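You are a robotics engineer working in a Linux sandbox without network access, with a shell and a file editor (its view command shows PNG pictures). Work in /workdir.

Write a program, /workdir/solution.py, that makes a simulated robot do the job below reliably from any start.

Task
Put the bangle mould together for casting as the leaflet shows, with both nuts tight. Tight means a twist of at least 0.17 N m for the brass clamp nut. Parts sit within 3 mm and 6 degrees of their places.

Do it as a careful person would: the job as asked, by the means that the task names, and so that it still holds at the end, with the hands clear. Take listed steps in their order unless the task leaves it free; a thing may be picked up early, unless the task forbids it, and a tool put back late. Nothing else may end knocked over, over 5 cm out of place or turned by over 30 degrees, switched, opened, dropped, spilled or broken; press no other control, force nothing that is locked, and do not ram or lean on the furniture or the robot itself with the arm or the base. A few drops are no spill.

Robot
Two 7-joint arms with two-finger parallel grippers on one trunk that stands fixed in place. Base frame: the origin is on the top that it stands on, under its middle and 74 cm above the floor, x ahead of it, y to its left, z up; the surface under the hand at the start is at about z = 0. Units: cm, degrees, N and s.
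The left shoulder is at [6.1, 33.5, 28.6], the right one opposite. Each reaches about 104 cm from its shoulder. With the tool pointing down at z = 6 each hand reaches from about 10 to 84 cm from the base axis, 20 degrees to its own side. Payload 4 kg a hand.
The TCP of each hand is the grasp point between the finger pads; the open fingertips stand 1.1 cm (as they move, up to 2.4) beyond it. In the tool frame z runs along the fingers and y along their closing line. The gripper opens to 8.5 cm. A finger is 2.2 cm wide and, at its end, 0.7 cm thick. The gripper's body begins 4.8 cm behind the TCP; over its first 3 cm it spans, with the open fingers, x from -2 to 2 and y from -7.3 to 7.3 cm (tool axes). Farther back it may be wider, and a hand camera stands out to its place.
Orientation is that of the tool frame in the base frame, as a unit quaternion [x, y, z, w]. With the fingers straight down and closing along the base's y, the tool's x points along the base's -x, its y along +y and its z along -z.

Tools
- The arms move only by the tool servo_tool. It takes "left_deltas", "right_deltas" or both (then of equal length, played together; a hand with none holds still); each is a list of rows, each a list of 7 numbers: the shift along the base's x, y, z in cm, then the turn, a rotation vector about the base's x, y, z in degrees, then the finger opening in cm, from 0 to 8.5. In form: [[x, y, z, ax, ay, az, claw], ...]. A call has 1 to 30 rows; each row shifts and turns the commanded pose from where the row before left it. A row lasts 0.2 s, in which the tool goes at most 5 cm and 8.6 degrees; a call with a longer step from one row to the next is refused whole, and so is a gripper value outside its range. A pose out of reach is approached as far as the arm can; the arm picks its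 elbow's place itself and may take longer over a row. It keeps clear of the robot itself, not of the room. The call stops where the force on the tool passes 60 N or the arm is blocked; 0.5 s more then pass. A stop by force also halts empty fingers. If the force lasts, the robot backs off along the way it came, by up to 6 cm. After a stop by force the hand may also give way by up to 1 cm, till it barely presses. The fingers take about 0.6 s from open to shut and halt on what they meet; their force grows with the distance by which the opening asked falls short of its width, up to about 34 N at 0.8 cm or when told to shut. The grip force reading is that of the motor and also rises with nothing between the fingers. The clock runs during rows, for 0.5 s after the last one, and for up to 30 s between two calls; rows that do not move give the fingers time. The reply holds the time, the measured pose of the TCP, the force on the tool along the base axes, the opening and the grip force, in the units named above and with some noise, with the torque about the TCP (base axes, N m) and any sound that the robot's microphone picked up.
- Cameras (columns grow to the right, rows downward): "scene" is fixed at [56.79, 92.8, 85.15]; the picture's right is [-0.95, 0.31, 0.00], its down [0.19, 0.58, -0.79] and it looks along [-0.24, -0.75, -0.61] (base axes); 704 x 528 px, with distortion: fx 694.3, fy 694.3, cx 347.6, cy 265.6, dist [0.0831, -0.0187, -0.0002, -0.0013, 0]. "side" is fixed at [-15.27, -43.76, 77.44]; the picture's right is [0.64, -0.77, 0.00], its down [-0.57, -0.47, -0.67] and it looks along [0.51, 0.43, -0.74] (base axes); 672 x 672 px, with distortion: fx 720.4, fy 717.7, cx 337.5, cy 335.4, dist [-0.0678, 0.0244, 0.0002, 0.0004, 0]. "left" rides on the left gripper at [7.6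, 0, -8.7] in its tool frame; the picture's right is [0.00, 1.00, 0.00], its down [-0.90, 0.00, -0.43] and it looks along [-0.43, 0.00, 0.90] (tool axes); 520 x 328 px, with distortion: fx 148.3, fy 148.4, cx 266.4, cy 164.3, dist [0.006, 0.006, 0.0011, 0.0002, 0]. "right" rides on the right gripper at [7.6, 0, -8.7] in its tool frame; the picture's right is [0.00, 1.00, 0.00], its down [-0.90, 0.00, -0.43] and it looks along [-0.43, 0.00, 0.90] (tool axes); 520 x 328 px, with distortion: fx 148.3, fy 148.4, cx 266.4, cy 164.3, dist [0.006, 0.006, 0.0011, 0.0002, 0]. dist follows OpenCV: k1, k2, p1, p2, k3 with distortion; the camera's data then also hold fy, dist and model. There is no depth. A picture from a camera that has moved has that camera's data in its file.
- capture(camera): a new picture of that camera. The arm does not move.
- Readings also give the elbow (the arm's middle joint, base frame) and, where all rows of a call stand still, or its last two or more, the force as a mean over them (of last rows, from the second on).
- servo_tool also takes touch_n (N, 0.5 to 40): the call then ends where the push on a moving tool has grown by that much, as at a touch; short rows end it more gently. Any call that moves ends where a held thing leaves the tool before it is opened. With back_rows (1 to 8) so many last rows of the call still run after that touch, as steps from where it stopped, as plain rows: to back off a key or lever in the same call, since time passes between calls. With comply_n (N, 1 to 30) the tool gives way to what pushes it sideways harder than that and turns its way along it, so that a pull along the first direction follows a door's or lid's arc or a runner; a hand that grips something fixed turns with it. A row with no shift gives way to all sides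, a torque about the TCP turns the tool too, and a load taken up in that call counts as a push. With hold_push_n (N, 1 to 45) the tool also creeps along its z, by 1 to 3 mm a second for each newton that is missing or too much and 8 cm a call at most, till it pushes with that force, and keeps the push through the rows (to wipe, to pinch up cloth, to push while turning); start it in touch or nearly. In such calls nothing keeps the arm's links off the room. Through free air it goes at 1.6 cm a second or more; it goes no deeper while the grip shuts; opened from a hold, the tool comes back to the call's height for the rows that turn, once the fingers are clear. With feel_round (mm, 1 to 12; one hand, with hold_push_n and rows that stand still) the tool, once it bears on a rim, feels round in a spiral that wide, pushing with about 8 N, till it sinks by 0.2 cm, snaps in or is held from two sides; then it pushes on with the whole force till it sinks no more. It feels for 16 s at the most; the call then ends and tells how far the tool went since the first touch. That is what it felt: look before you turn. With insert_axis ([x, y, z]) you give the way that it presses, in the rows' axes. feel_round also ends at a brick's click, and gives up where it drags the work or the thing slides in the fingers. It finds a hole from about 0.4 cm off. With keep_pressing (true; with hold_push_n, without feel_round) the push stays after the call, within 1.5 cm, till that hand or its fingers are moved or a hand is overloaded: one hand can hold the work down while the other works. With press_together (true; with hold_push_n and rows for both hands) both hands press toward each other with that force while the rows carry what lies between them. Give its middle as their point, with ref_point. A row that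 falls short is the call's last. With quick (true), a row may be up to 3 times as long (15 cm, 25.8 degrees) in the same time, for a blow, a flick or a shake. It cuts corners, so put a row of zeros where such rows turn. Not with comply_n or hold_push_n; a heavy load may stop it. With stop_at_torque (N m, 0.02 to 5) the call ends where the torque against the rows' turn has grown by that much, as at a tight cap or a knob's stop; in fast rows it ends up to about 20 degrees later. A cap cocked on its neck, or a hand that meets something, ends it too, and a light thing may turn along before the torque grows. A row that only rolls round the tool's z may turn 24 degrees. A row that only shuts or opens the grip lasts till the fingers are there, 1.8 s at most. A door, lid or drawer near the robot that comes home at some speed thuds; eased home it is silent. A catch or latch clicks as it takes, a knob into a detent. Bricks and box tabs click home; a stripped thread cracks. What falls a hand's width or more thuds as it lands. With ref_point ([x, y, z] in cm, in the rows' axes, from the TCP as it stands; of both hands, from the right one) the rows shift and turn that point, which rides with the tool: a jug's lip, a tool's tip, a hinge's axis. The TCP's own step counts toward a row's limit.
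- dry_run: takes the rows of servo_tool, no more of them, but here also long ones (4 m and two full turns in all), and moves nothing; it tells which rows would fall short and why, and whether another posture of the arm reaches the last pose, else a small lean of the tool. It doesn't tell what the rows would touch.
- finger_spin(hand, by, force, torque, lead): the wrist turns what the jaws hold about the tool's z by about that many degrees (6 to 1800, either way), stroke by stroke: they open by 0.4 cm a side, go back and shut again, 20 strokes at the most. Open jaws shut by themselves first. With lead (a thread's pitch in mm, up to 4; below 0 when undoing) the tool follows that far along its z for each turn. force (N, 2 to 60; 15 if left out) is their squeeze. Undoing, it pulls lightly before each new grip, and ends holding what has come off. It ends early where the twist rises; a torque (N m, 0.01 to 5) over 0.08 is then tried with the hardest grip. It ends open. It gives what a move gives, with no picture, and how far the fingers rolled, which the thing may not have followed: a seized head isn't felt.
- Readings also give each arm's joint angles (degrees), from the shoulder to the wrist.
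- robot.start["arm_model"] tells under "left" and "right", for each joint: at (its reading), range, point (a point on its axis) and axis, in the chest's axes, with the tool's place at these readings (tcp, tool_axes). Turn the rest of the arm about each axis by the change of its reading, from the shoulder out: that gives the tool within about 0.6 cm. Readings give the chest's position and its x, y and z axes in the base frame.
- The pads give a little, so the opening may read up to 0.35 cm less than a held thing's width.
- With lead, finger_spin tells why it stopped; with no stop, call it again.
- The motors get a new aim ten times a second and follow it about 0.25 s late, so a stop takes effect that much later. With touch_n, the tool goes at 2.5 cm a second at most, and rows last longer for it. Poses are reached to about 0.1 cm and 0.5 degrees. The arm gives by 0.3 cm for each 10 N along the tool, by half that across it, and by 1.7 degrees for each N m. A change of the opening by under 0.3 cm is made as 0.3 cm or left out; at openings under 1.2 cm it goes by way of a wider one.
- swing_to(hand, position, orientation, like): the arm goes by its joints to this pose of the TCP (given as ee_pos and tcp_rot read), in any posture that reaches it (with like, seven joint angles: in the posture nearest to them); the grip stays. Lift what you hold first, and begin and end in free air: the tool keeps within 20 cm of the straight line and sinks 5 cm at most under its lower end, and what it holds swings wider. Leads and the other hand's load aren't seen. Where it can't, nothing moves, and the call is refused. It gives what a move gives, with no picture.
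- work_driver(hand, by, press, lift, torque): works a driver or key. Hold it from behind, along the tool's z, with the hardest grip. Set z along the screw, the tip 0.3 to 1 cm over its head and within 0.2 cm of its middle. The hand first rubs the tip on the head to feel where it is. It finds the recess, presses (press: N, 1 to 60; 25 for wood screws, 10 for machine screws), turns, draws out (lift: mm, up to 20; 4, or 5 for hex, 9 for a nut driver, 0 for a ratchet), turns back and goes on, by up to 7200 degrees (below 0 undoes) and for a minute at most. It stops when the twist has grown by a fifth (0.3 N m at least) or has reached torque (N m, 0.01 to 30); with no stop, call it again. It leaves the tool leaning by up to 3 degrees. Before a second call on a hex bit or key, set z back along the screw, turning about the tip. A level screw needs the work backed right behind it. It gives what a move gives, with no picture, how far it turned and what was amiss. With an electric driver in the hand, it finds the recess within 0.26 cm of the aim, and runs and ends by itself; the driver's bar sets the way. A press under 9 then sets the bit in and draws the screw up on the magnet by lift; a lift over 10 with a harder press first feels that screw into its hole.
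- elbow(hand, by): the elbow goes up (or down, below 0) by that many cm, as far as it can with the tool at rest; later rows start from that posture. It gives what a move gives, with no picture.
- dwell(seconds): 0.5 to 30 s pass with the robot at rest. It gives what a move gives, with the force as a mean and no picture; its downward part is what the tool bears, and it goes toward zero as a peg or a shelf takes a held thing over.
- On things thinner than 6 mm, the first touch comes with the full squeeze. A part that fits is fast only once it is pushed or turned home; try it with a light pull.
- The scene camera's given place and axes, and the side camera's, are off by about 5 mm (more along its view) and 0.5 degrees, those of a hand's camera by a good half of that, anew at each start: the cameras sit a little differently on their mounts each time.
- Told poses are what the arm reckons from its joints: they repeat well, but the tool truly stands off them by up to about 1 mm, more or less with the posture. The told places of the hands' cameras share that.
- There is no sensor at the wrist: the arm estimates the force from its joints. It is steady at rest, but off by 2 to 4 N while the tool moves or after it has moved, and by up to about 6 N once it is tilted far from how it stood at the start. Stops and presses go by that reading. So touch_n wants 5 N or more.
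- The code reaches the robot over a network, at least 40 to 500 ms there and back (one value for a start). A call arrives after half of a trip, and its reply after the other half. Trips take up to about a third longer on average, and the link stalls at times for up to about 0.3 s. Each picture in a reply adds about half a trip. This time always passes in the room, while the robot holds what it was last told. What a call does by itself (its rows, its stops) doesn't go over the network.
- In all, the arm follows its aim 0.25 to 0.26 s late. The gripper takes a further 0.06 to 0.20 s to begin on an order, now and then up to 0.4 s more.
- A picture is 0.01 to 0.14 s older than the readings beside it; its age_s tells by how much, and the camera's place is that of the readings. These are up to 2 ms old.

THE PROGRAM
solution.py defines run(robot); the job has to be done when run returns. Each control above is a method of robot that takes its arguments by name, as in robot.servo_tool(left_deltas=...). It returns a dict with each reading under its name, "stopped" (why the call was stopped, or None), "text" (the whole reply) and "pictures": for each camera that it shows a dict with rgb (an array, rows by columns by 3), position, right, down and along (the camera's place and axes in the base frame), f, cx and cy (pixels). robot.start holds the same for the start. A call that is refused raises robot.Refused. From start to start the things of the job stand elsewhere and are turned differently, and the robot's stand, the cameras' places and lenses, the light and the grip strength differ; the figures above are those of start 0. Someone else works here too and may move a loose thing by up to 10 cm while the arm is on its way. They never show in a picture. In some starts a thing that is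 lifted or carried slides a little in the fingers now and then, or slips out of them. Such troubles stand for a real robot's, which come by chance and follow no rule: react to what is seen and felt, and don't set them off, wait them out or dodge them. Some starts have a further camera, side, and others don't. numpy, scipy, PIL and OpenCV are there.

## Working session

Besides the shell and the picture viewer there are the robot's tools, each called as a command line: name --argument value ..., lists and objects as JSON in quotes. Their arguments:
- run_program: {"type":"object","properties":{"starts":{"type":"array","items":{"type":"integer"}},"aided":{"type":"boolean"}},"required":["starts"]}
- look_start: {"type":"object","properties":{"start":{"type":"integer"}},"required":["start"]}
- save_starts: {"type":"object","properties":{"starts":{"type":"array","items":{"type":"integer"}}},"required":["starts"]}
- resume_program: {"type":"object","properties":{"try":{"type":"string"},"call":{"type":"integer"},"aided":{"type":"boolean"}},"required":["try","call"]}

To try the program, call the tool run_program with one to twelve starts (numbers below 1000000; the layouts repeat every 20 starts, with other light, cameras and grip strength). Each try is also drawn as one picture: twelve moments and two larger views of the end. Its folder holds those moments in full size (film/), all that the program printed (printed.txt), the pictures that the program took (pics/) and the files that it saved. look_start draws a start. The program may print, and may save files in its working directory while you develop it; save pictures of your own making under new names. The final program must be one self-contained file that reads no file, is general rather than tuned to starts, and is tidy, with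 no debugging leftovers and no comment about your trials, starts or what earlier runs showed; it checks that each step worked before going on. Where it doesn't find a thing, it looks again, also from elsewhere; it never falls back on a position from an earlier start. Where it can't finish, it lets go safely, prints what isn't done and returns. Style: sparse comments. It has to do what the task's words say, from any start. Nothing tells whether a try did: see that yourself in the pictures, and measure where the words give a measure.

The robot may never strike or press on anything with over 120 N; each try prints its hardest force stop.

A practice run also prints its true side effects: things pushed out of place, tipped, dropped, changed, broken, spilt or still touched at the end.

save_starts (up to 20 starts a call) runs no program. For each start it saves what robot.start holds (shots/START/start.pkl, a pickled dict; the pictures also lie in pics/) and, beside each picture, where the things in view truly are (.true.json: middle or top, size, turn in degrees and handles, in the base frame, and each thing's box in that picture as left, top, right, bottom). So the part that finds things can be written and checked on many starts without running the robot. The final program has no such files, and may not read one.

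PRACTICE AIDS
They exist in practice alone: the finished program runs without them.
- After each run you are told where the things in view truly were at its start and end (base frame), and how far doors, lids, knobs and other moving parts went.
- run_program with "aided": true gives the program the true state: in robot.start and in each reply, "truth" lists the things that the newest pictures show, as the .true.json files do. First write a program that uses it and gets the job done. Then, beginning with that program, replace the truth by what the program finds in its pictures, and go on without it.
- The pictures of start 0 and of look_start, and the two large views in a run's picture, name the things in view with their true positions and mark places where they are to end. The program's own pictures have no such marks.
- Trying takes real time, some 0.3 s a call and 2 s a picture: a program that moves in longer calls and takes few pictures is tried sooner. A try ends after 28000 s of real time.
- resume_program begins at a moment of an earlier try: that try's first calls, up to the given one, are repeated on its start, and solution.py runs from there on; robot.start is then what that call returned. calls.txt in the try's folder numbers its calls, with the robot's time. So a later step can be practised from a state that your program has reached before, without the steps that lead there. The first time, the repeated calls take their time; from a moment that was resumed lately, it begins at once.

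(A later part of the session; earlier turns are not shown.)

```bash
cd /workdir; cat src/d_plan.py src/e_find.py
```

```text
# ---------------------------------------------------------------- getting about

EVERY_WAY = np.arange(0, 360, 15.0)


class Bench:
    """The two arms and the parts between them."""

    def __init__(self, robot):
        self.robot = robot
        self.arms = [Arm(robot, 'left'), Arm(robot, 'right')]
        self.parts, self.blocked, self.vacated = [], [], []
        self.leaflet, self.sides = np.array([[38.0, -60, 0], [38.0, 60, 0]]), [46.0, 46.0]

    def other(self, arm):
        return self.arms[1 - self.arms.index(arm)]

    def rest(self, arm):
        pose = np.array([[28, 34 * arm.sign, 25, 180, 0]], float)
        return pose[0], arm.postures(pose)[0]

    def links(self, arm, joints):
        p, R, points, _ = arm.chain(joints)
        shoulder, elbow, wrist = points[:, 1:2], points[:, 3:4], points[:, 5:6]
        steps = np.linspace(0, 1, 5)[:, None]
        return np.concatenate([(shoulder + elbow) / 2, elbow + (wrist - elbow) * steps,
                               wrist + (p[:, None] - wrist) * steps[1:3] * 0.8], 1)

    def obstacles(self, skip):
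        """Balls (x, y, z, radius) that stand for the parts, the arms' columns and the two ends of the leaflet."""
        end = np.array([(x, 0, z) for z in range(0, 27, 2) for x in np.arange(z / 2, 19, 3)])
        groups = [(part.at(part.kind.points), 0.0) for part in self.parts if part is not skip]
        groups += [(arm.shoulder + np.arange(0, 26, 2)[:, None] * UP, 5.2) for arm in self.arms]
        groups += [(corner + end, 1.2) for corner in self.leaflet]
        return np.concatenate([np.c_[points, np.full(len(points), radius)] for points, radius in groups])

    def clearance(self, arm, joints, opening, skip=None, load=None):
        """The least gap that rows of joint angles leave to the parts and the room."""
        p, R = arm.chain(joints)[:2]
        boxes = hand_boxes(opening)
        corners = np.concatenate([box(b[:, 0], (b[1, 1], -b[1, 1]), b[:, 2]) for b in boxes])
        if load is not None:
            boxes = np.r_[boxes, [[load.min(0), [load[:, 0].max(), abs(load[:, 1]).max(), load[:, 2].max()]]]]
        hand = p[:, None] + corners @ R.transpose(0, 2, 1)
        body = np.concatenate([hand, self.links(arm, joints)], 1)
        thick = np.r_[np.zeros(len(corners)), np.full(body.shape[1] - len(corners), 5.0)]
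        x, y, z = body.transpose(2, 0, 1)
        idle = self.other(arm)
        pose, parked = self.rest(idle)
        beside = np.r_[self.links(idle, parked[None])[0], [pose[:3] + 4 * UP, pose[:3] + 10 * UP]]
        foot_x, foot_y, _ = self.leaflet.T
        short, past = np.interp(y, foot_y, foot_x) - x, np.maximum(foot_y[0] - y, y - foot_y[1])
        limits = [np.maximum(0.9 * (short + z / 2), past) - 1, short + 17, self.sides[0] - y, self.sides[1] + y,
                  np.hypot(x, y) - 10, np.linalg.norm(body[:, :, None] - beside, axis=3).min(2) - 10]
        gaps = [np.min(limits, 0) - thick, (z - thick - 1.7)[:, 16:]]
        obstacles = self.obstacles(skip)
        local = (obstacles[:, :3] - p[:, None]) @ R
        local[..., 1] = abs(local[..., 1])
        for low, high in boxes:
            apart = np.linalg.norm(local - np.clip(local, low, high), axis=2) - obstacles[:, 3]
            gaps.append(np.where(apart > 0.1, apart, -5))
        return np.min([gap.min(1) for gap in gaps], 0)

    def choose(self, arm, poses, opening, skip, extra=0.0, load=None):
        """The cost, pose and joint angles of the best of the poses."""
        for pose, radius in self.blocked:
            alike = (abs((frame(*poses[:, 3:].T) * frame(*pose[3:])).sum(1))[:, 1:] > [0.9, 0.97]).all(1)
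            extra = extra + 6.0 * alike * (np.linalg.norm(poses[:, :2] - pose[:2], axis=1) < radius)
        joints = arm.postures(poses)
        cost = strain(joints) + np.repeat(np.broadcast_to(extra, len(poses)), 6)
        able = np.flatnonzero(np.isfinite(cost))
        if len(able):
            gap = self.clearance(arm, joints[able], opening, skip, load)
            cost[able] += np.where(gap < 0.1, np.inf, 3 * np.maximum(0, 1.5 - gap))
        best = cost.argmin()
        return cost[best], poses[best // 6], joints[best]

    def lowest(self, arm, p, R):
        """The least height of the fingertips and the load at rows of tool poses."""
        points = np.r_[box((-1.1, 1.1), (0,), (2.5,)), arm.load.points if arm.load else np.zeros((0, 3))]
        return (p[:, 2] + points @ R[:, 2].T).min()

    def leg(self, arm, start, end):
        """The clearance and the raised ends (poses, joint angles) of the best swing between two stances."""
        held, load = (arm.load.part, arm.load.points) if arm.load else (None, None)
        best = (-np.inf,)
        for height in (9, 10, 11, 12, 14, 16, 19, 22, 26, 30, 35):
            ends = np.array([raised(pose, max(0, height - pose[2])) for pose, _ in (start, end)])
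            angles = arm.reach(ends, np.array([start[1], end[1]]))
            if abs(angles).max() < 175:
                path = np.linspace(*angles, 25)
                p, R = arm.chain(path)[:2]
                way = unit(p[-1] - p[0])
                stray = np.linalg.norm(p - p[0] - np.outer((p - p[0]) @ way, way), axis=1).max()
                gap = min(1.5, self.clearance(arm, path, arm.opening, held, load).min(), self.lowest(arm, p, R) - 5,
                          19 - stray, p[:, 2].min() - ends[:, 2].min() + 5)
                best = max(best, (gap - height / 50, ends, angles[1]), key=lambda option: option[0])
                if gap == 1.5:
                    break
        return best

    def routes(self, arm, end):
        """Series of swings to a stance, the clearest first: direct, or by way of a stance in the open."""
        start = arm.aim, arm.joints
        routes = [[self.leg(arm, start, end)]]
        if routes[0][0][0] > 0:
            yield routes.pop()
        poses = np.array([[28, y * arm.sign, 22, yaw, 0] for y in (5, 22) for yaw in range(0, 360, 60)], float)
        for between in zip(poses, arm.postures(poses)[::6]):
            if np.isfinite(strain(between[1][None])):
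                routes.append([self.leg(arm, start, between), self.leg(arm, between, end)])
        rated = [(min(leg[0] for leg in route) - 0.3 * len(route), route) for route in routes]
        yield from (route for gap, route in sorted(rated, key=lambda option: -option[0])[:4] if gap > -4)

    def travel(self, arm, pose, joints):
        """Go up, swing over as low as is safe, and come down at the pose."""
        if not np.array_equal(pose, self.rest(arm)[0]):
            self.park(self.other(arm))
        for route in self.routes(arm, (pose, joints)):
            note('   route', *[f'{leg[0]:.1f} z{leg[1][1, 2]:.0f}' for leg in route])
            try:
                for _, ends, angles in route:
                    if abs(ends[0, 2] - arm.p[2]) > 0.2:
                        arm.go(ends[0])
                    arm.swing(ends[1], angles)
            except Refusal:
                if ends is route[0][1]:
                    continue
                break
            if ends[1, 2] > pose[2] + 0.2:
                arm.go(pose)
            return
        self.blocked.append((pose, 12))
        raise Refusal(f'the {arm.side} arm has no clear way')

    def park(self, arm):
        pose, joints = self.rest(arm)
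        if np.linalg.norm(arm.p - pose[:3]) > 2 or abs(arm.joints - joints).max() > 30:
            self.travel(arm, pose, joints)

    def plan(self, part, seat):
        """The cost, hand, grasp, pose and joint angles that serve best for carrying the part to the seat."""
        kind, best = part.kind, (np.inf,)
        lying = kind.round and abs(part.R[2, 2]) < 0.9
        ideal = 0 if part.upright or not kind.round or (lying and not seat) else -40
        leans = sorted(np.arange(-55, 56, 5.0), key=lambda lean: abs(lean + 0.1 - ideal))
        grasps = kind.grasps + (kind.makeshifts() if lying and not seat else ())
        for grasp, lean in itertools.product(grasps, leans):
            slant = abs(lean - ideal) / 15 if ideal else abs(lean) / 8 + 2 * bool(lean)
            slant += 8 * bool(grasp.turned) + abs(grasp.turned) / 10
            if slant > best[0] or (abs(lean) > 40 and part.upright):
                continue
            across = grasp.turned + (bearing(part.R[:, 2]) if lying else part.yaw + 90)
            groups = [EVERY_WAY] if kind.round and not lying else across + np.array([[0.0], [180.0]])
            swept = box((-1.1, 1.1), (grasp.opening / 2,), (0, 2.4)) if lying and grasp.turned else None
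            for arm, yaws in itertools.product(self.arms, groups):
                cost, grip, joints = self.choose(arm, part.grips(grasp, yaws, lean), grasp.opening, part,
                                                 slant + max(0.0, -arm.sign * part.p[1]) / 4, swept)
                if cost < best[0]:
                    cost += self.landing(arm, Load(part, grasp, grip[:3], frame(*grip[3:])), seat)[0]
                if cost < best[0]:
                    best = (cost, arm, grasp, grip, joints)
        return best

    def landing(self, arm, load, seat, yaws=EVERY_WAY):
        """The cost, pose and joint angles for bringing the load to a seat or, with none, to a free spot."""
        opening = load.grasp.width + 0.6
        if seat:
            poses = load.over(seat.p + seat.short * UP, yaws if load.kind.round else load.yaw_for(seat.yaw))
            return self.choose(arm, poses, opening, load.part, np.inf if abs(load.lean) > 65 else 0.0)
        poses = np.concatenate([load.laid(spot, yaws) for spot in self.vacated[-2:] or [load.origin]])
        return self.choose(arm, poses, opening, load.part, np.maximum(0, -arm.sign * poses[:, 1]) / 4, load.points)


# ---------------------------------------------------------------- finding parts

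SURE, LIKELY, POSSIBLE = 0.65, 0.4, 0.27
LEAFLET_WIDTH = 42


def distinct(guesses, count, apart):
    """The best of the (score, place, ...) guesses that are not near a better one."""
    kept = []
    for guess in sorted(guesses, key=lambda guess: -guess[0]):
        if len(kept) < count and all(np.linalg.norm((guess[1] - other[1])[:2]) > apart for other in kept):
            kept.append(guess)
    return kept


def around(point, radius):
    return point[:2] + np.array([[-radius], [radius]])


def edge_field(views, grid, channels):
    """The directions of the edges that the pictures show at the grid's points, as doubled angles."""
    field, count = 0, 0
    for view in views:
        pixels = view.project(grid)
        seen = cv2.erode(view.sample(view.clear, pixels), np.ones((7, 7))) > 0.99
        dy, dx = np.gradient(cv2.GaussianBlur(view.sample(view.rgb, pixels), (0, 0), 1.1) @ channels.T, axis=(0, 1))
        edge = ((dx + 1j * dy) ** 2).sum(-1)
        field, count = field + seen * edge / (abs(edge) + 12), count + seen
    field = field / np.maximum(count, 1)
    return np.stack([field.real, field.imag], -1).astype(np.float32)


def level_guesses(kind, views, area, heights, count):
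    """Level poses at which the part's top face has edges all round."""
    points, tangents = kind.shape.outline(1000 * UP + 0.1)
    guesses, cell = [], 0.25 if kind.big else 0.12
    rim = int(np.hypot(*(points - kind.middle)[:, :2].T).max() / cell) + 4
    xs, ys = (np.arange(low - rim * cell, high + rim * cell, cell) for low, high in area.T)
    for z in heights:
        grid = np.stack(np.meshgrid(xs, ys, z + np.percentile(points[:, 2], 75)), -1)[:, :, 0]
        field = edge_field(views, grid, kind.shape.channels)
        for yaw in [0] if kind.round else range(0, 360 if kind is SHELL else 180, 4):
            R = turn([0, 0, yaw])
            column, row, _ = np.round((points - kind.middle) @ R.T / cell).astype(int).T + rim
            doubled = 2 * np.radians(bearing((tangents @ R.T).T))
            kernel = np.zeros((2 * rim + 1, 2 * rim + 1, 2), np.float32)
            np.add.at(kernel, (row, column), -np.c_[np.cos(doubled), np.sin(doubled)] / len(points))
            score = cv2.matchTemplate(field, kernel, cv2.TM_CCORR)
            for i, j in np.argwhere((score > 0.15) & (score == cv2.dilate(score, np.ones((15, 15))))):
                guesses.append((score[i, j], np.array([xs[j + rim], ys[i + rim], z + kind.middle[2]]), R))
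    return [Part(kind, middle - R @ kind.middle, R) for _, middle, R in distinct(guesses, count, 6 * cell)]


def overlap(part, stencils):
    """How well the part's outline covers its colour, in the pictures that glare has spoilt least."""
    shares = []
    for view in stencils:
        shape = view.paint(part.hulls())
        if (shape & view.clear).sum() > 0.5 * shape.sum() > 0:
            near = (cv2.dilate(shape.astype(np.uint8), np.ones((13, 13))) > 0) & view.clear
            shares.append((shape & view.mask & near).sum() / ((shape | view.mask) & near).sum())
    return np.mean(np.sort(shares)[len(shares) // 3:]) if shares else 0.0


def colour_spots(kind, stencils, area, count):
    """Places at which the pictures agree on the part's colour."""
    masks, spots = [(view.mask & view.clear).astype(np.uint8) for view in stencils], []
    for view, mask in zip(stencils, masks):
        _, _, stats, centres = cv2.connectedComponentsWithStats(mask)
        for centre in centres[1:][np.argsort(-stats[1:, 4])[:10]]:
            spots.append(view.at_height(np.tile(centre, (28, 1)), np.linspace(0.6, 7.4, 28)))
    spots, blur = np.reshape(spots, (-1, 3)), 3 * kind.grasps[0].width ** 0.5
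    spots = spots[((spots[:, :2] > area[0]) & (spots[:, :2] < area[1])).all(1)]
    for _ in range(count if len(spots) else 0):
        votes, seen = 0, 1.0
        for view, mask in zip(stencils, masks):
            pixels = view.project(spots)
            votes += np.sqrt(view.sample(cv2.GaussianBlur(np.float32(mask), (0, 0), blur), pixels))
            seen += view.sample(view.clear, pixels)
        spot = spots[(votes / seen).argmax()]
        if (votes / seen).max() < 0.15:
            return
        yield spot
        for view, mask in zip(stencils, masks):
            mask[view.paint([spot + kind.points - kind.middle], 4)] = 0


def turned_guesses(kind, stencils, spot):
    """The attitudes in which the part covers its colour best at the spot; a round one either end first."""
    tilts = [(0, 0), (180, 0)] + [(tilt, way) for tilt in ((35, 85) if kind.round else (20, 45))
                                  for way in range(0, 360, 24 if kind.round else 60)]
    turns = [turn(tilt * heading(way)) @ turn([0, 0, yaw]) for tilt, way in tilts
             for yaw in ([0] if kind.round else range(0, 360, 24))]
    parts = sorted((Part(kind, spot - R @ kind.middle, R) for R in turns), key=lambda part: -overlap(part, stencils))
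    guesses, rests, half = [], np.array([0, 76 if kind is CONE else 90, 180]), kind.grasps[0].at / 2
    for part in parts[:5]:
        part.pivot, part.freedom = kind.middle, np.array([1, 1, 1, 20, 20, 20])
        fit([part], stencils, (10, 8, 6, 4, 3))
        if not kind.round:
            guesses.append(part)
        for axis in (part.R[:, 2], -part.R[:, 2]) if kind.round else ():
            tilt = rests[abs(rests - np.degrees(np.arccos(axis[2]))).argmin()]
            R = turn(tilt * heading(bearing(axis) + 90))
            if all(other.R[:, 2] @ R[:, 2] < 0.98 for other in guesses):
                guesses.append(Part(kind, part.at(half) - R @ half, R))
    return guesses


def polish(guess, views, stencils):
    """The guess fitted to the pictures, and rated. It stays level unless a tilt fits clearly better."""
    kind, fits = guess.kind, [guess]
    for tilt in [0] if kind is BASE else [0, 15]:
        part = Part(kind, fits[-1].p, fits[-1].R)
        part.pivot, part.freedom = kind.middle, np.array([1, 1, 0.7 * (kind is not BASE), tilt, tilt, 10])
        fit([part], views, (6, 4, 3, 2, 2) if kind.big else (4, 3, 2, 2))
        sunk = max(0.0, -0.3 - part.heights.min())
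        part.cover = overlap(part, stencils)
        doubt = (0.16 if part.upright and not kind.big else 0.06) * bool(tilt)
        part.rating = part.match + (0.2 if kind.big else 0.5) * (part.cover - 0.8) - doubt - sunk / 2
        part.rating -= max(0.0, 0.4 - part.cover) * kind.big
        part.rating *= part.seen > 0.15
        fits.append(part)
    return max(fits[1:], key=lambda part: part.rating)


def face_ports(plate, views):
    """Turn the plate's frame round if the larger, darker port lies on the wrong side."""
    def shade(port):
        hole = np.concatenate([arc(port, radius, 12)[0] for radius in (0.15, 0.27, 0.36)])
        pixels = [view.project(plate.at(np.r_[hole, arc(port, 0.75, 12)[0]])) for view in views]
        blues = np.array([view.sample(view.rgb[..., 2], at) for view, at in zip(views, pixels)])
        seen = np.array([view.sample(view.clear, at).min() > 0.99 for view, at in zip(views, pixels)])
        return blues[:, :len(hole)].mean(1) / np.maximum(np.median(blues[:, len(hole):], 1), 1), seen

    (large, seen), (small, also_seen) = shade(CONE_PORT), shade(VENT_PORT)
    note('   ports', large, small, seen & also_seen)
    if (large - small)[seen & also_seen].sum() > 0:
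        plate.R = plate.R @ turn([0, 0, 180])


def locate(kind, views, area, heights, count=1, hints=(), least=LIKELY):
    """Up to so many parts of a kind within the area (two corners), the surest first."""
    stencils = [view.stencil(kind) for view in views]
    found = [polish(hint, views, stencils) for hint in hints]

    def best(above):
        rated = [(part.rating, part.middle, part) for part in found if part.rating > above]
        return [part for _, _, part in distinct(rated, count, 2.0)]

    if kind.big:
        found += [polish(guess, views, stencils) for guess in level_guesses(kind, views, area, heights, count + 2)]
    for spot in colour_spots(kind, stencils, area, count + 1) if kind is not BASE else ():
        if sum(part.upright for part in best(SURE)) == count:
            break
        levels = np.arange(0, max(1.0, spot[2] - kind.middle[2] + 1), 0.5)
        guesses = level_guesses(kind, views, around(spot, 2), levels, 2)
        guesses += [Part(kind, np.r_[spot[:2], 0.3], np.eye(3))] * kind.round
        here = [polish(guess, views, stencils) for guess in guesses]
        if not any(part.rating > SURE for part in here):
            here += [polish(guess, views, stencils) for guess in turned_guesses(kind, stencils, spot)]
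        found += here
    for part in found[:len(hints)]:
        part.rating = max(part.rating + 0.08, part.match - 0.12)
    note('   locate', kind.name, *[f'{g.at(kind.middle)} t{np.degrees(np.arccos(min(1, g.R[2, 2]))):.0f} y{g.yaw if g.upright else bearing(g.R[:, 2]):.1f} r{g.rating:.2f} m{g.match:.2f} c{g.cover:.2f};' for g in sorted(found, key=lambda g: -g.rating)[:count + 1]])
    for part in best(least) if kind is PLATE else ():
        face_ports(part, views)
    return best(least)


def find_leaflet(views):
    """The two ends of the leaflet's foot, a long step from wood to paper; None if it does not show."""
    ys, xs = np.meshgrid(np.arange(-55, 55, 0.25), np.arange(32, 60, 0.25))
    best, ends = 0.7, None
    for slope in np.arange(-0.16, 0.17, 0.01):
        grid, steps, seen = np.stack([xs + slope * ys, ys, 0 * ys], -1), 0, 0
        for view in views:
            pixels = view.project(grid)
            clear = cv2.erode(view.sample(view.clear, pixels), np.ones((7, 7))) > 0.99
            step = gaussian_filter1d(view.sample(view.blue, pixels), 1.5, axis=0, order=1)
            steps, seen = steps + clear * np.tanh(np.maximum(100 * step, 0) - 0.5), seen + clear
        score = cv2.blur(steps / np.maximum(seen, 1), (4 * LEAFLET_WIDTH, 1))
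        if score.max() > best:
            middle, half = grid.reshape(-1, 3)[score.argmax()], np.array([slope, 1, 0]) * LEAFLET_WIDTH / 2
            best, ends = score.max(), np.array([middle - half, middle + half])
    return ends


def table_edge(views, sign):
    """How far to one side the table's top is seen to run on without a long edge."""
    ys = np.arange(42, 66, 0.25)
    grid = np.stack(np.meshgrid(np.arange(3, 48, 0.5), sign * ys, 0), -1)[:, :, 0]
    steps, seen = 0, 0
    for view in views:
        pixels = view.project(grid)
        clear = cv2.erode(view.sample(view.clear, pixels), np.ones((9, 1))) > 0.99
        step = gaussian_filter1d(np.log(view.sample(view.rgb, pixels) + 4), 3, axis=0, order=1)
        steps, seen = steps + clear * np.linalg.norm(step, axis=2), seen + clear
    plain = (steps < 0.02 * seen).mean(1) > 0.2
    return ys[np.r_[plain[:-1], False].argmin()] - 0.5
```

```bash
cd /workdir; cat src/f_job.py
```

```text
# ---------------------------------------------------------------- the job

STEPS = [CORE, SHELL, SHELL, PLATE, NUT, NUT, VENT, CONE]
WORK_AREA = np.array([[9.0, -55.0], [54.0, 55.0]])
FELT, SURFACES = 0.5, (0.3, 1.3, 3.2)
PITCH, NUT_START, SPIN_OPENING = 0.1, 0.63, 3.8
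TIGHT, FIRM = 0.18, 0.3
SHELL_DROP, ROCKING = 1.3, 0.65


class Seat:
    """Where a part belongs on another. Its foot engages at the height entry, and is let go short of its place."""

    def __init__(self, on, at, turned, entry, short=0.0):
        self.on, self.at, self.turned, self.entry, self.short = on, np.array(at, float), turned, entry, short

    @property
    def p(self):
        return self.on.at(self.at)

    @property
    def yaw(self):
        return self.on.yaw + self.turned

    def holds(self, part):
        """Whether the part sits here; a nut may still stand high on its stud, a shell be askew on it."""
        anchor = np.array([STUD * (part.kind is SHELL), 0, 0])
        off = part.at(anchor) - self.p - turn([0, 0, self.yaw]) @ anchor
        return (np.hypot(*off[:2]) < 0.35 and -0.4 < off[2] < (0.85 if part.kind is NUT else 0.3)
                and part.R[2, 2] > (0.997 if part.kind.big else 0.98)
                and (part.kind.round or abs(wrap(part.yaw - self.yaw)) < 15))


class Job(Bench):

    def __init__(self, robot):
        super().__init__(robot)
        self.asides, self.reviewed = itertools.cycle((0, 30, -75, 90)), False

    def fitted(self, kind):
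        return [part for part in self.parts if part.kind is kind and part.fitted]

    def loose(self, kind):
        return [part for part in self.parts if part.kind is kind and not part.fitted]

    def seats(self, kind):
        """The free places for a part of this kind."""
        on = (self.fitted(PLATE) or self.fitted(BASE))[0]
        if kind is CORE:
            return [Seat(on, BASE_TOP * UP, 0, 2.25)]
        if kind is SHELL:
            turns = [first.yaw - on.yaw + 180 for first in self.fitted(SHELL)] or [0, 180]
            return [Seat(on, STUD * (np.round(heading(by)) - heading(by)) + BASE_TOP * UP, by, STUD_TOP, SHELL_DROP)
                    for by in turns]
        if kind is PLATE:
            return [Seat(on, (BASE_TOP + 2) * UP, by, 6.5) for by in (0, 180)]
        if kind is NUT:
            seats = [Seat(on, (x, 0, 0.8), 0, STUD_TOP, NUT_START) for x in (STUD, -STUD)]
            return [seat for seat in seats if all(np.linalg.norm(seat.p - nut.p) > 3 for nut in self.fitted(NUT))]
        return [Seat(on, (VENT_PORT if kind is VENT else CONE_PORT) - 0.73 * UP, 0, PLATE_TOP)]

    # looking

    def look(self, arm):
        view = View(arm, self.robot.capture(camera=arm.side)['pictures'][arm.side])
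        if arm.load:
            self.check_load(arm, view)
            view = view.without([arm.load.part])
        return view

    def check_load(self, arm, view):
        """Follow a held part that has slid or swung in the fingers."""
        load, kind, pinch = arm.load, arm.load.kind, arm.load.grasp.pinch
        if not arm.holds(load.grasp.width):
            raise Trouble(f'the {kind.name} slipped out')
        p, R = load.seen or (load.p, load.R)
        fits, sideways = [], 0.03 if load.seen and load.sure else 0.3
        for slid, swung, hinge in ((0, 0, 0), (0, 0, 5), (0.6, 0, 0), (0.6, 0, 5), (0, 10, 5), (0, -10, 5)):
            body = Body(kind.shape, arm.p + arm.R @ p, arm.R @ R, (sideways, 0.1, 0.5, 0.5, hinge, 0.5), frame(arm.pose[3], 0))
            body.pivot = pinch
            body.p, body.R = body.moved(np.array([0, 0, slid, 0, swung, 0]))
            fit([body], [view], (5, 4, 3, 2, 2))
            fits.append((body.match - (0.04 if kind.big else 0.35) * bool(hinge) - 0.05 * bool(slid or swung), body))
            if hinge and body.match > 0.7:
                break
        body = max(fits, key=lambda option: option[0])[1]
        shift = ((body.at(pinch) - arm.p) @ arm.R - p - R @ pinch) * [1, 0, 1]
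        swing = Rot.from_matrix(arm.R.T @ body.R @ R.T).as_rotvec(degrees=True) * [0, 1, 0]
        changed = np.linalg.norm(shift) > 0.15 or abs(swing[1]) > (1.2 if kind.big else 2.5)
        note('   in hand', shift, swing[1].round(1), f'{body.match:.2f}', 'CHANGED' * bool(changed and load.seen), np.round([f[1].match for f in fits], 2))
        if body.match > 0.5 and (changed or not load.seen):
            def moved(p, R):
                return p + R @ pinch + shift - turn(swing) @ R @ pinch, turn(swing) @ R
            if load.seen or not load.sure:
                load.p, load.R = moved(load.p, load.R)
            p, R = moved(p, R)
        load.seen = p, R
        load.follow(arm.p, arm.R)

    def inspect(self, arm, pose, joints):
        """Look at what lies under the pose from both sides, and then from just above it."""
        near = [part.heights.max() for part in self.parts
                if np.linalg.norm(part.middle - pose[:3]) < 25 and not (arm.load and part is arm.load.part)]
        hover = raised(pose, max(5, max(near, default=0) + 1.5 - self.lowest(arm, pose[None, :3], frame(*pose[3:])[None])))
        poses = np.array([hover + np.r_[9 * heading(pose[3] + way), 0, 0] for way in (40, -40, 90, -90, 0, 135, -135)])
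        angles = arm.reach(poses, joints)
        cost = strain(angles) + np.arange(7) + 50 * (self.clearance(arm, angles, 8.5, arm.load and arm.load.part) < 1)
        ways = [way for way in cost.argsort()[:2] if cost[way] < 50]
        self.travel(arm, *((poses[ways[0]], angles[ways[0]]) if ways else (hover, arm.reach(hover, joints)[0])))
        views = [self.look(arm)]
        for stop in [*poses[ways[1:]], hover]:
            arm.go(stop, 2.5)
            views.append(self.look(arm))
        return views

    def survey(self):
        """Pictures of the whole work area, with the cameras turned another way than the last time."""
        views, aside = [], next(self.asides)
        for arm in self.arms:
            arm.claw = 8.5
            for x, y, z in ((26, 4, 22), (26, 19, 22), (28, 34, 25)):
                pose = np.array([x, y * arm.sign, z, 180 + aside * arm.sign, 0], float)
                self.travel(arm, pose, arm.postures(pose[None])[0])
                views.append(self.look(arm))
        return views

    def calibrate(self, arm, views):
        """Measure how the camera sits on the hand, from four sides of a flat part."""
        views = [view for view in views if view.arm is arm]
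        parts = locate(SHELL, views, WORK_AREA, SURFACES[:1], 2) + locate(PLATE, views, WORK_AREA, SURFACES[:1])
        parts, bases = [part for part in parts if part.level], locate(BASE, views, WORK_AREA, [0])
        if not parts:
            return
        part = min(parts, key=lambda part: np.linalg.norm(part.middle - [30, 18 * arm.sign, 0]))
        out, close = part.middle - arm.shoulder, []
        spot = arm.shoulder + heading(bearing(out)) * max(25.5, np.hypot(*out[:2])) + 9 * UP
        for way in (45, 135, 225, 315):
            pose = np.r_[spot, bearing(out) + way, 0]
            self.travel(arm, pose, arm.postures(pose[None])[0])
            close.append(self.look(arm))
        part.freedom = np.array([1, 1, 0, 0, 0, 5.0])
        fit([part], close, (12, 10, 8, 6, 4, 3), calibrate=True)
        part.freedom[2] = 0.5
        fit([part, *bases], views + close, (4, 3, 2, 2), calibrate=True)
        note('   height', part.p, part.match, [base.match for base in bases], arm.mount)
        on_table = part.p[2] < FELT / 2 and any(base.match > 0.7 for base in bases)
        part.p[2], part.freedom[2] = 0 if on_table else FELT, 0
        fit([part], close, (4, 3, 2, 2), calibrate=True)
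        note('calib', arm.side, arm.mount, part.p, part.yaw, part.match)
        arm.calibrated = part.match > 0.7
        arm.mount = arm.mount * arm.calibrated

    def track(self, views):
        """Bring the pose of the mould, and of the shells while they show, up to date."""
        mould = [part for part in self.parts if part.fitted]
        guide = (self.fitted(PLATE) or self.fitted(BASE))[0]
        poses = [(part.p, part.R) for part in mould]
        p, R = guide.p, guide.R

        def carry(to):
            change = to.R @ R.T
            for part, (old_p, old_R) in zip(mould, poses):
                part.p, part.R = to.p + change @ (old_p - p), change @ old_R

        def guesses():
            yield Part(guide.kind, p, R)
            for guess in level_guesses(guide.kind, views, around(p, 16), [p[2]], 4):
                yield Part(guide.kind, guess.p, guess.R @ turn([0, 0, 180 * (guess.R[:, 0] @ R[:, 0] < 0)]))

        matches = []
        for guess in guesses():
            carry(guess)
            bare = [view.without([part for part in mould if part.p[2] > p[2]]) for view in views]
            fit([guess], bare, (5, 4, 3, 2, 2))
            note('   track', guide.kind.name, guess.p - p, f'{guess.yaw - bearing(R[:, 0]):.2f} m{guess.match:.2f} s{guess.seen:.2f}')
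            matches.append(guess.match)
            if guess.match > 0.55:
                carry(guess)
                break
        else:
            carry(Part(guide.kind, p, R))
            if matches[0] < max(0.35, max(matches) - 0.05):
                raise Trouble('the mould is not to be seen')
        for shell in self.fitted(SHELL) if guide.kind is BASE else ():
            trial = Body(SHELL.shape, shell.p, shell.R, (0.1, 0.1, 0, 0, 0, 5))
            trial.pivot = np.array([STUD, 0, 0])
            fit([trial], views, (8, 6, 4, 3, 2, 2))
            note('   shell', (trial.p - guide.p) @ guide.R, f'{wrap(2 * (trial.yaw - guide.yaw)) / 2:.2f} m{trial.match:.2f}')
            if trial.match > 0.55:
                shell.p, shell.R = trial.p, trial.R

    def take_stock(self, views):
        """Find the mould and all parts that are still loose."""
        if self.fitted(BASE):
            self.track(views)
        parts = [part for part in self.parts if part.fitted] or locate(BASE, views, WORK_AREA, [0], least=POSSIBLE)
        for kind in dict.fromkeys(STEPS) if parts else ():
            missing = STEPS.count(kind) - len(self.fitted(kind))
            if missing:
                bare = [view.without(self.fitted(kind)) for view in views]
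                parts += locate(kind, bare, WORK_AREA, SURFACES, missing, least=LIKELY if kind.big else POSSIBLE)
        self.parts = parts

    def spot(self, part, views):
        """Find the part again, close up; the record of it is replaced or struck out."""
        kind = part.kind
        others = [other for other in self.parts if other.kind is kind and other is not part]
        hints = [Part(kind, part.p + high * UP, part.R) for high in (0, 1.2)]
        found = locate(kind, [view.without(others) for view in views], around(part.middle, 13),
                       {0.3, round(part.heights.min(), 1)}, hints=hints)
        self.parts.remove(part)
        if not found:
            raise Trouble(f'the {kind.name} is not where it was')
        resting = found[0].level or (not kind.big and abs(found[0].R[2, 2]) < 0.3)
        for above in found[0].heights.min() - np.array([0, FELT]):
            found[0].p[2] -= above * (resting and abs(above) < 0.22)
        found[0].shifted = part.shifted
        self.parts.insert(0, found[0])
        return found[0]

    def begin(self):
        """Measure the room, calibrate both cameras and find the base."""
        views = [View(arm, self.robot.start['pictures'][arm.side]) for arm in self.arms]
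        for arm in self.arms:
            arm.go(raised(arm.aim, max(1, 31 - arm.p[2])))
        foot = find_leaflet(views)
        if foot is None:
            foot = find_leaflet([self.look(arm) for arm in self.arms])
        self.leaflet = self.leaflet if foot is None else foot
        for arm in self.arms + self.arms:
            if abs(arm.joints - self.rest(arm)[1]).max() > 30:
                with contextlib.suppress(Trouble):
                    arm.swing(*self.rest(arm))
        for _ in range(4):
            with contextlib.suppress(Trouble):
                note('SURVEY')
                views = self.survey()
                self.sides = [max(side, table_edge(views, sign)) for side, sign in zip(self.sides, (1, -1))]
                note('room', self.leaflet.ravel(), self.sides)
                for arm in self.arms:
                    if not arm.calibrated:
                        self.calibrate(arm, views)
                if all(arm.calibrated for arm in self.arms):
                    self.take_stock(views)
            if self.parts:
                return
        raise Trouble('the mould and its parts were not found')

    # handling

    def pick(self, arm, part, grasp, grip):
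        """Take the part and lift it; tells whether the fingers got well down round it."""
        kind = part.kind
        arm.claw = grasp.opening
        arm.go(np.r_[grip[:2], arm.aim[2], grip[3:]], 2.0)
        arm.play(arm.still(2))
        left = arm.lower(raised(grip, 1.0), 0.5)
        left = left + 1.0 if left else arm.lower(grip if part.upright else raised(grip, -0.15), 0.25)
        if left > part.handle(grasp)[1] + (-0.5 if part.upright else 0.05):
            self.blocked.append((grip, 4))
            raise Trouble(f'something is in the way of the {kind.name}')
        if left:
            arm.go(raised(arm.aim, 0.1))
        arm.grip(grasp.width - 1.0)
        if not arm.holds(grasp.width):
            arm.grip(grasp.opening)
            raise Trouble(f'the fingers missed the {kind.name}')
        arm.load = Load(part, grasp, arm.p, arm.R)
        arm.load.home = arm.aim, arm.joints
        if part.level and kind.big and part.p[2] < 0.7:
            self.vacated.append(arm.load.origin)
        if arm.load.sure:
            self.look(arm)
        arm.go(raised(arm.aim, 2.5), 1.0)
        self.look(arm)
        return part.upright or part.shifted or left < 0.5

    def let_go(self, arm, press_to=None):
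        """Open and rise clear; if a pose is given, first press the part down with the fingertips as far as that."""
        grasp, arm.load = arm.load.grasp, None
        arm.grip(grasp.width + 0.8)
        if press_to is not None:
            arm.go(raised(arm.aim, grasp.depth + 0.7), 1.0)
            arm.grip(grasp.width - 0.9)
            arm.lower(press_to, 0.2)
            note('   pressed', 0, arm.p[2] - press_to[2])
        arm.go(raised(arm.aim, 4.5), 1.0)
        arm.claw = 8.5

    def set_down(self, arm, pose):
        arm.lower(raised(pose, -0.3), 0.3)
        arm.load.follow(arm.p, arm.R)
        self.let_go(arm)

    def shift(self, arm):
        """Put the load down so that it is better to take; failing that where it came from, or straight down."""
        load, options = arm.load, [(100.0, *arm.load.home)]
        for yaws in EVERY_WAY.reshape(8, -1):
            cost, pose, joints = self.landing(arm, load, None, yaws)
            if np.isfinite(cost):
                load.follow(pose[:3], frame(*pose[3:]))
                options.append((cost + min(50, self.plan(load.part, self.seats(load.kind)[-1])[0]), pose, joints))
        load.part.shifted = True
        for _, pose, joints in sorted(options, key=lambda option: option[0]):
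            with contextlib.suppress(Refusal):
                self.travel(arm, raised(pose, 2.5), arm.reach(raised(pose, 2.5), joints)[0])
                return self.set_down(arm, pose)
        self.set_down(arm, raised(arm.aim, -self.lowest(arm, arm.p[None], arm.R[None])))

    def shed(self, arm):
        """Strike out a part that has left its place in the fingers; if it hangs on there, take it back."""
        load, arm.load = arm.load, None
        self.parts.remove(load.part)
        arm.go(raised(arm.aim, 4), 1.0)
        arm.grip(0)
        note('   shed', arm.opening, arm.squeeze)
        if arm.opening > 0.3:
            pose, joints = load.home
            self.travel(arm, raised(pose, 6), arm.reach(raised(pose, 6), joints)[0])
            arm.lower(pose, 0.3)
        arm.grip(load.grasp.opening + 1)

    def free_hands(self):
        """Put down whatever is still held, and strike out what has been lost."""
        for arm in self.arms:
            if arm.load and arm.holds(arm.load.grasp.width):
                self.shift(arm)
            elif arm.load:
                self.shed(arm)

    def gauge(self, arm, seat, yaw):
        """Touch the plate beside the seat with the load's foot, to learn how far down that stands."""
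        load, aside = arm.load, 1.7 * heading(bearing(seat.p - seat.on.p) + 90)
        poses = np.concatenate([load.over((seat.p + way) * [1, 1, 0] + PLATE_TOP * UP, yaw) for way in (aside, -aside)])
        pose = poses[self.clearance(arm, arm.reach(poses, arm.joints), arm.opening, load.part).argmax()]
        arm.go(raised(pose, 2.0), 1.0)
        left = arm.lower(raised(pose, -0.9), 0.2)
        note('   gauge', round(left - 0.9, 2))
        if 0 < left < 1.8:
            load.p = load.p - (left - 0.9) * UP @ arm.R
        arm.go(raised(pose, 2.0), 1.0)

    def insert(self, arm, seat, yaw):
        """Lower the load into its seat, trying round about wherever it lands short; tells whether it went in."""
        load, kind = arm.load, arm.load.kind
        if not kind.big:
            self.gauge(arm, seat, yaw)
        arm.go(load.over(seat.p * [1, 1, 0] + (seat.entry + 0.8) * UP, yaw)[0], 1.0)
        short, beyond = (seat.short + ROCKING, 0.0) if kind is SHELL else (seat.short, 0.7)
        centre, shift, twist, tries, ledge = np.zeros(3), np.zeros(3), 0.0, 0, seat.entry
        for count in range(24):
            if kind.big and count % 6 < 2:
                self.look(arm)
            goal = load.over(seat.p + shift + (short - beyond) * UP, yaw + twist)[0]
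            arm.go(np.r_[goal[:2], arm.aim[2], goal[3:]], 1.0)
            high = arm.lower(goal, 0.2) - beyond
            note('   lowered', count, round(high, 2), shift, twist)
            if high < 0.2:
                if kind is SHELL:
                    self.rock(arm, seat, seat.p + shift, yaw)
                return high > (-0.5 if kind.big else -0.3)
            if not arm.holds(load.grasp.width):
                raise Trouble(f'the {kind.name} slipped out')
            foot, tries = seat.p[2] + short + high, tries + 1
            if foot < ledge - 0.22:
                centre, ledge, tries = shift, foot, 1
            threaded = ledge < seat.entry - 0.5
            shift = centre + (0.08 if threaded else 0.075 * np.sqrt(tries)) * heading(137.5 * tries)
            twist = 0.5 * (tries // 2 % 4) * (-1) ** tries * (threaded and kind is PLATE)
            arm.go(np.r_[arm.aim[:2], arm.p[2] + 0.3, arm.aim[3:]], 1.0)
        return False

    def rock(self, arm, seat, place, yaw):
        """Take a shell on down its stud; turn the second to and fro, so that neither horn stays on the first."""
        stud, square = place + (STUD + 0.03) * heading(seat.yaw), -wrap(2 * seat.turned) / 2
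        ways = [(0.55, 0), (0.55, 2.5), (0.5, -2.5), (0.25, 2), (0, -1.5)] if self.fitted(SHELL) else []
        for share, twist in ways + [(0, square)]:
            foot = stud - STUD * heading(seat.yaw + twist) + (seat.short + share * ROCKING) * UP
            arm.go(arm.load.over(foot, yaw + twist)[0], 0.2)

    def place(self, arm, seat):
        """Carry the load to the seat and leave it there; gives the tool's pose and joint angles at the seat."""
        load = arm.load
        for _ in range(4):
            cost, pose, joints = self.landing(arm, load, seat)
            if not np.isfinite(cost):
                break
            expected = seat.p
            try:
                self.track(self.inspect(arm, pose, joints))
            except Refusal:
                continue
            seat = min(self.seats(load.kind), key=lambda new: np.linalg.norm(new.p - seat.p) + abs(wrap(new.yaw - seat.yaw)))
            yaw = pose[3] if load.kind.round else load.yaw_for(seat.yaw)
            note('PLACE', load.kind.name, pose, joints)
            if np.linalg.norm(seat.p - expected) < 1 and abs(load.lean - pose[4]) < 5 and self.insert(arm, seat, yaw):
                self.let_go(arm, raised(arm.aim, -0.6) if load.kind is SHELL else None)
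                load.part.p, load.part.R = seat.p + NUT_START * (load.kind is NUT) * UP, turn([0, 0, seat.yaw])
                return pose, joints
        raise Trouble(f'the {load.kind.name} does not go into its place')

    def settled(self, part):
        """Count the part as fitted if it sits in one of its places."""
        for seat in self.seats(part.kind):
            if seat.holds(part):
                part.fitted, part.R = True, turn([0, 0, part.yaw])
                part.p[2] = part.p[2] if part.kind is NUT else seat.p[2]
        return part.fitted

    def outlook(self, seat):
        """How awkward it will be to stand up what lies on its side, with the plate in this seat."""
        future, cost = copy.copy(self), 0.0
        plate = Part(PLATE, seat.p, turn([0, 0, seat.yaw]))
        plate.fitted = True
        future.parts = [plate, *self.fitted(CORE), *(Part(NUT, plate.at((x, 0, 0.8)), plate.R) for x in (STUD, -STUD))]
        for part in self.loose(VENT) + self.loose(CONE):
            if not part.upright:
                grasp = part.kind.grasps[0]
                grip = part.grips(grasp, np.array([bearing(part.R[:, 2])]), -45)[0]
                load = Load(part, grasp, grip[:3], frame(*grip[3:]))
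                cost += min(30, *(future.landing(arm, load, future.seats(part.kind)[0])[0] for arm in self.arms))
        return cost

    def next_move(self, kind):
        """The next part, its seat (none if it has to be shifted first), the hand, grasp, pose and joint angles."""
        parts, seats, centre = self.loose(kind), self.seats(kind), self.fitted(BASE)[0].p
        parts = [part for part in parts if np.linalg.norm(part.middle - centre) < 9] or parts
        plans = {(part, seat): self.plan(part, seat) for part in parts for seat in seats}

        def total(move):
            later = [plan[0] for other, plan in plans.items() if not set(other) & set(move)]
            return plans[move][0] + 0.9 * min(later + [50]) + (self.outlook(move[1]) if kind is PLATE else 0)

        move = min(plans, key=total)
        direct, part = np.isfinite(plans[move][0]), move[0]
        if direct and (kind.round or part.shifted or part.R[2, 2] > 0.998):
            return *move, *plans[move][1:]
        beside = [other for other in self.parts if not other.fitted and other not in parts
                  and np.linalg.norm(other.middle - part.middle) < 7]
        for other in [part] if direct else parts + beside:
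            cost, *plan = self.plan(other, None)
            if np.isfinite(cost):
                return other, None, *plan
        if direct:
            return *move, *plans[move][1:]
        raise Trouble(f'no hand can take the {kind.name} where it is')

    def attempt(self, kind):
        """One go at bringing a part of this kind into its place."""
        if len(self.loose(kind) + self.fitted(kind)) < STEPS.count(kind):
            self.take_stock(self.survey())
        if any(self.settled(part) for part in self.loose(kind)):
            return
        if not self.loose(kind):
            raise Trouble(f'the {kind.name} is not to be found')
        expected, seat, arm, grasp, grip, joints = self.next_move(kind)
        note('PICK', expected.kind.name, arm.side, grip, joints, 'RELAY' * (not seat), f'CORNER{grasp.turned:.0f}' * bool(grasp.turned))
        part = self.spot(expected, self.inspect(arm, grip, joints))
        if part.kind is kind and self.settled(part):
            return
        axis = 2 if part.kind.round else 0
        if np.linalg.norm(part.middle - expected.middle) > 1 or part.R[:, axis] @ expected.R[:, axis] < 0.97:
            raise Trouble(f'the {kind.name} keeps moving')
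        askew = bearing(part.R[:, axis]) - bearing(expected.R[:, axis]) if abs(part.R[2, axis]) < 0.9 else 0
        grip = part.grips(grasp, np.array([grip[3] + askew]), grip[4])[0]
        if not self.pick(arm, part, grasp, grip) or not seat:
            self.shift(arm)
            raise Trouble(f'the {kind.name} lies awkwardly')
        last, self.reviewed = self.place(arm, seat), False
        try:
            part.fitted = True
            views = self.inspect(arm, *last)
            self.track(views)
        except Trouble:
            self.parts.remove(part)
            raise
        part.fitted = False
        if not self.settled(self.spot(part, views)):
            raise Trouble(f'the {kind.name} did not stay in its place')

    def tighten(self):
        """Spin a nut down its stud till it takes the twist asked for, give it some more, and see that it is down."""
        nut, best = next(nut for nut in self.fitted(NUT) if not nut.tight), (np.inf,)
        grasp = NUT.grasps[0]
        for arm, ahead in itertools.product(self.arms, (-80, -95, -65)):
            stroke = nut.grips(grasp, bearing(nut.p - arm.shoulder) + ahead - np.array([0, 80, 160]), 0)
            joints = arm.postures(stroke)[::6]
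            cost = strain(joints).sum() + 20 * max(0, 0.5 - self.clearance(arm, joints, SPIN_OPENING, nut).min())
            best = min(best, (cost, arm, stroke[0], joints[0]), key=lambda option: option[0])
        if len(best) == 1:
            raise Trouble('no hand can turn the nut')
        _, arm, pose, joints = best
        note('SPIN', arm.side, pose, joints)
        high = self.nut_height(nut, self.inspect(arm, pose, joints))
        seated = PLATE_TOP + grasp.at[2] - 0.95 + tip_reach(grasp.width)
        arm.claw = SPIN_OPENING
        arm.go(np.r_[nut.p[:2], arm.aim[2:]], 2.0)
        arm.play(arm.still(2))
        if arm.lower(np.r_[arm.aim[:2], seated + max(0.0, high), arm.aim[3:]], 0.4):
            raise Trouble('the fingers do not get round the nut')
        for _ in range(4):
            stopped, rolled = arm.spin(1800, TIGHT, PITCH)
            high -= PITCH * rolled / 360
            arm.go(np.r_[arm.aim[:2], seated + max(0.0, high), arm.aim[3:]])
            if stopped:
                break
        if 'twist' in stopped:
            arm.spin(45, FIRM, PITCH)
        arm.go(raised(arm.aim, 4.5), 1.0)
        arm.unwind(pose[3], joints)
        arm.claw = 8.5
        nut.tight = self.nut_height(nut, self.inspect(arm, pose, joints)) < 0.25 and 'twist' in stopped
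        if not nut.tight:
            raise Trouble('a nut does not come tight')

    def nut_height(self, nut, views):
        """How far the nut stands above the plate."""
        self.track(views)
        fits = [Body(NUT.shape, np.r_[nut.p[:2], PLATE_TOP + high], np.eye(3), (0.5, 0.5, 0.7, 0, 0, 0))
                for high in (0, NUT_START)]
        fit(fits, views, (4, 3, 2, 2))
        seen = max(fits, key=lambda body: body.match)
        note('   nut', seen.p - nut.p, seen.p[2], f'{seen.match:.2f}')
        if seen.match < LIKELY or np.linalg.norm((seen.p - nut.p)[:2]) > 0.5:
            self.parts.remove(nut)
            raise Trouble('a nut is not to be seen on its stud')
        nut.p = seen.p
        return nut.p[2] - PLATE_TOP

    def review(self):
        """Look the finished mould over; what has left its port has to be fitted again."""
        plate = self.fitted(PLATE)[0]
        poses = np.array([[*plate.p[:2], 11, yaw, 0] for yaw in EVERY_WAY])
        askew = 3 * abs(np.sin(np.radians(EVERY_WAY - plate.yaw)))
        _, pose, joints, arm = min(((*self.choose(arm, poses, 8.5, None, askew), arm) for arm in self.arms),
                                   key=lambda option: option[0])
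        note('REVIEW', arm.side, pose)
        views = self.inspect(arm, pose, joints)
        self.track(views)
        self.reviewed = True
        for part in self.fitted(VENT) + self.fitted(CONE):
            part.fitted = False
            with contextlib.suppress(Trouble):
                self.settled(self.spot(part, views))

    def to_do(self):
        """The steps that are left, in the leaflet's order, each as words and as a function."""
        steps = []
        for kind in dict.fromkeys(STEPS):
            missing = STEPS.count(kind) - len(self.fitted(kind))
            steps += [(f'fit a {kind.name}', functools.partial(self.attempt, kind))] * missing
            if kind is NUT:
                steps += [('tighten a nut', self.tighten)] * (2 - sum(nut.tight for nut in self.fitted(NUT)))
        return steps + [('look the mould over', self.review)] * (not self.reviewed)

    def assemble(self):
        self.begin()
        in_a_row, in_all = 0, 0
        while self.to_do():
            try:
                self.free_hands()
                self.to_do()[0][1]()
                in_a_row = 0
            except Trouble as trouble:
                note('TROUBLE', trouble)
                in_a_row, in_all = in_a_row + 1, in_all + 1
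                if in_a_row > 14 or in_all > 40:
                    raise

    def withdraw(self):
        """Put down what is still held and take both hands clear."""
        for _ in range(3):
            with contextlib.suppress(Trouble):
                self.free_hands()
            for arm in self.arms:
                with contextlib.suppress(Trouble):
                    if arm.p[2] < 14:
                        arm.go(raised(arm.aim, 15 - arm.p[2]), 1.5)
                    self.park(arm)


def run(robot):
    job = Job(robot)
    try:
        job.assemble()
        print('The mould is put together and both nuts are tight.')
    except Exception as trouble:
        note('GAVE UP', __import__('traceback').format_exc())
        print(f'Stopped, as {trouble}. Not done: {", ".join(words for words, _ in job.to_do())}.')
    job.withdraw()
```

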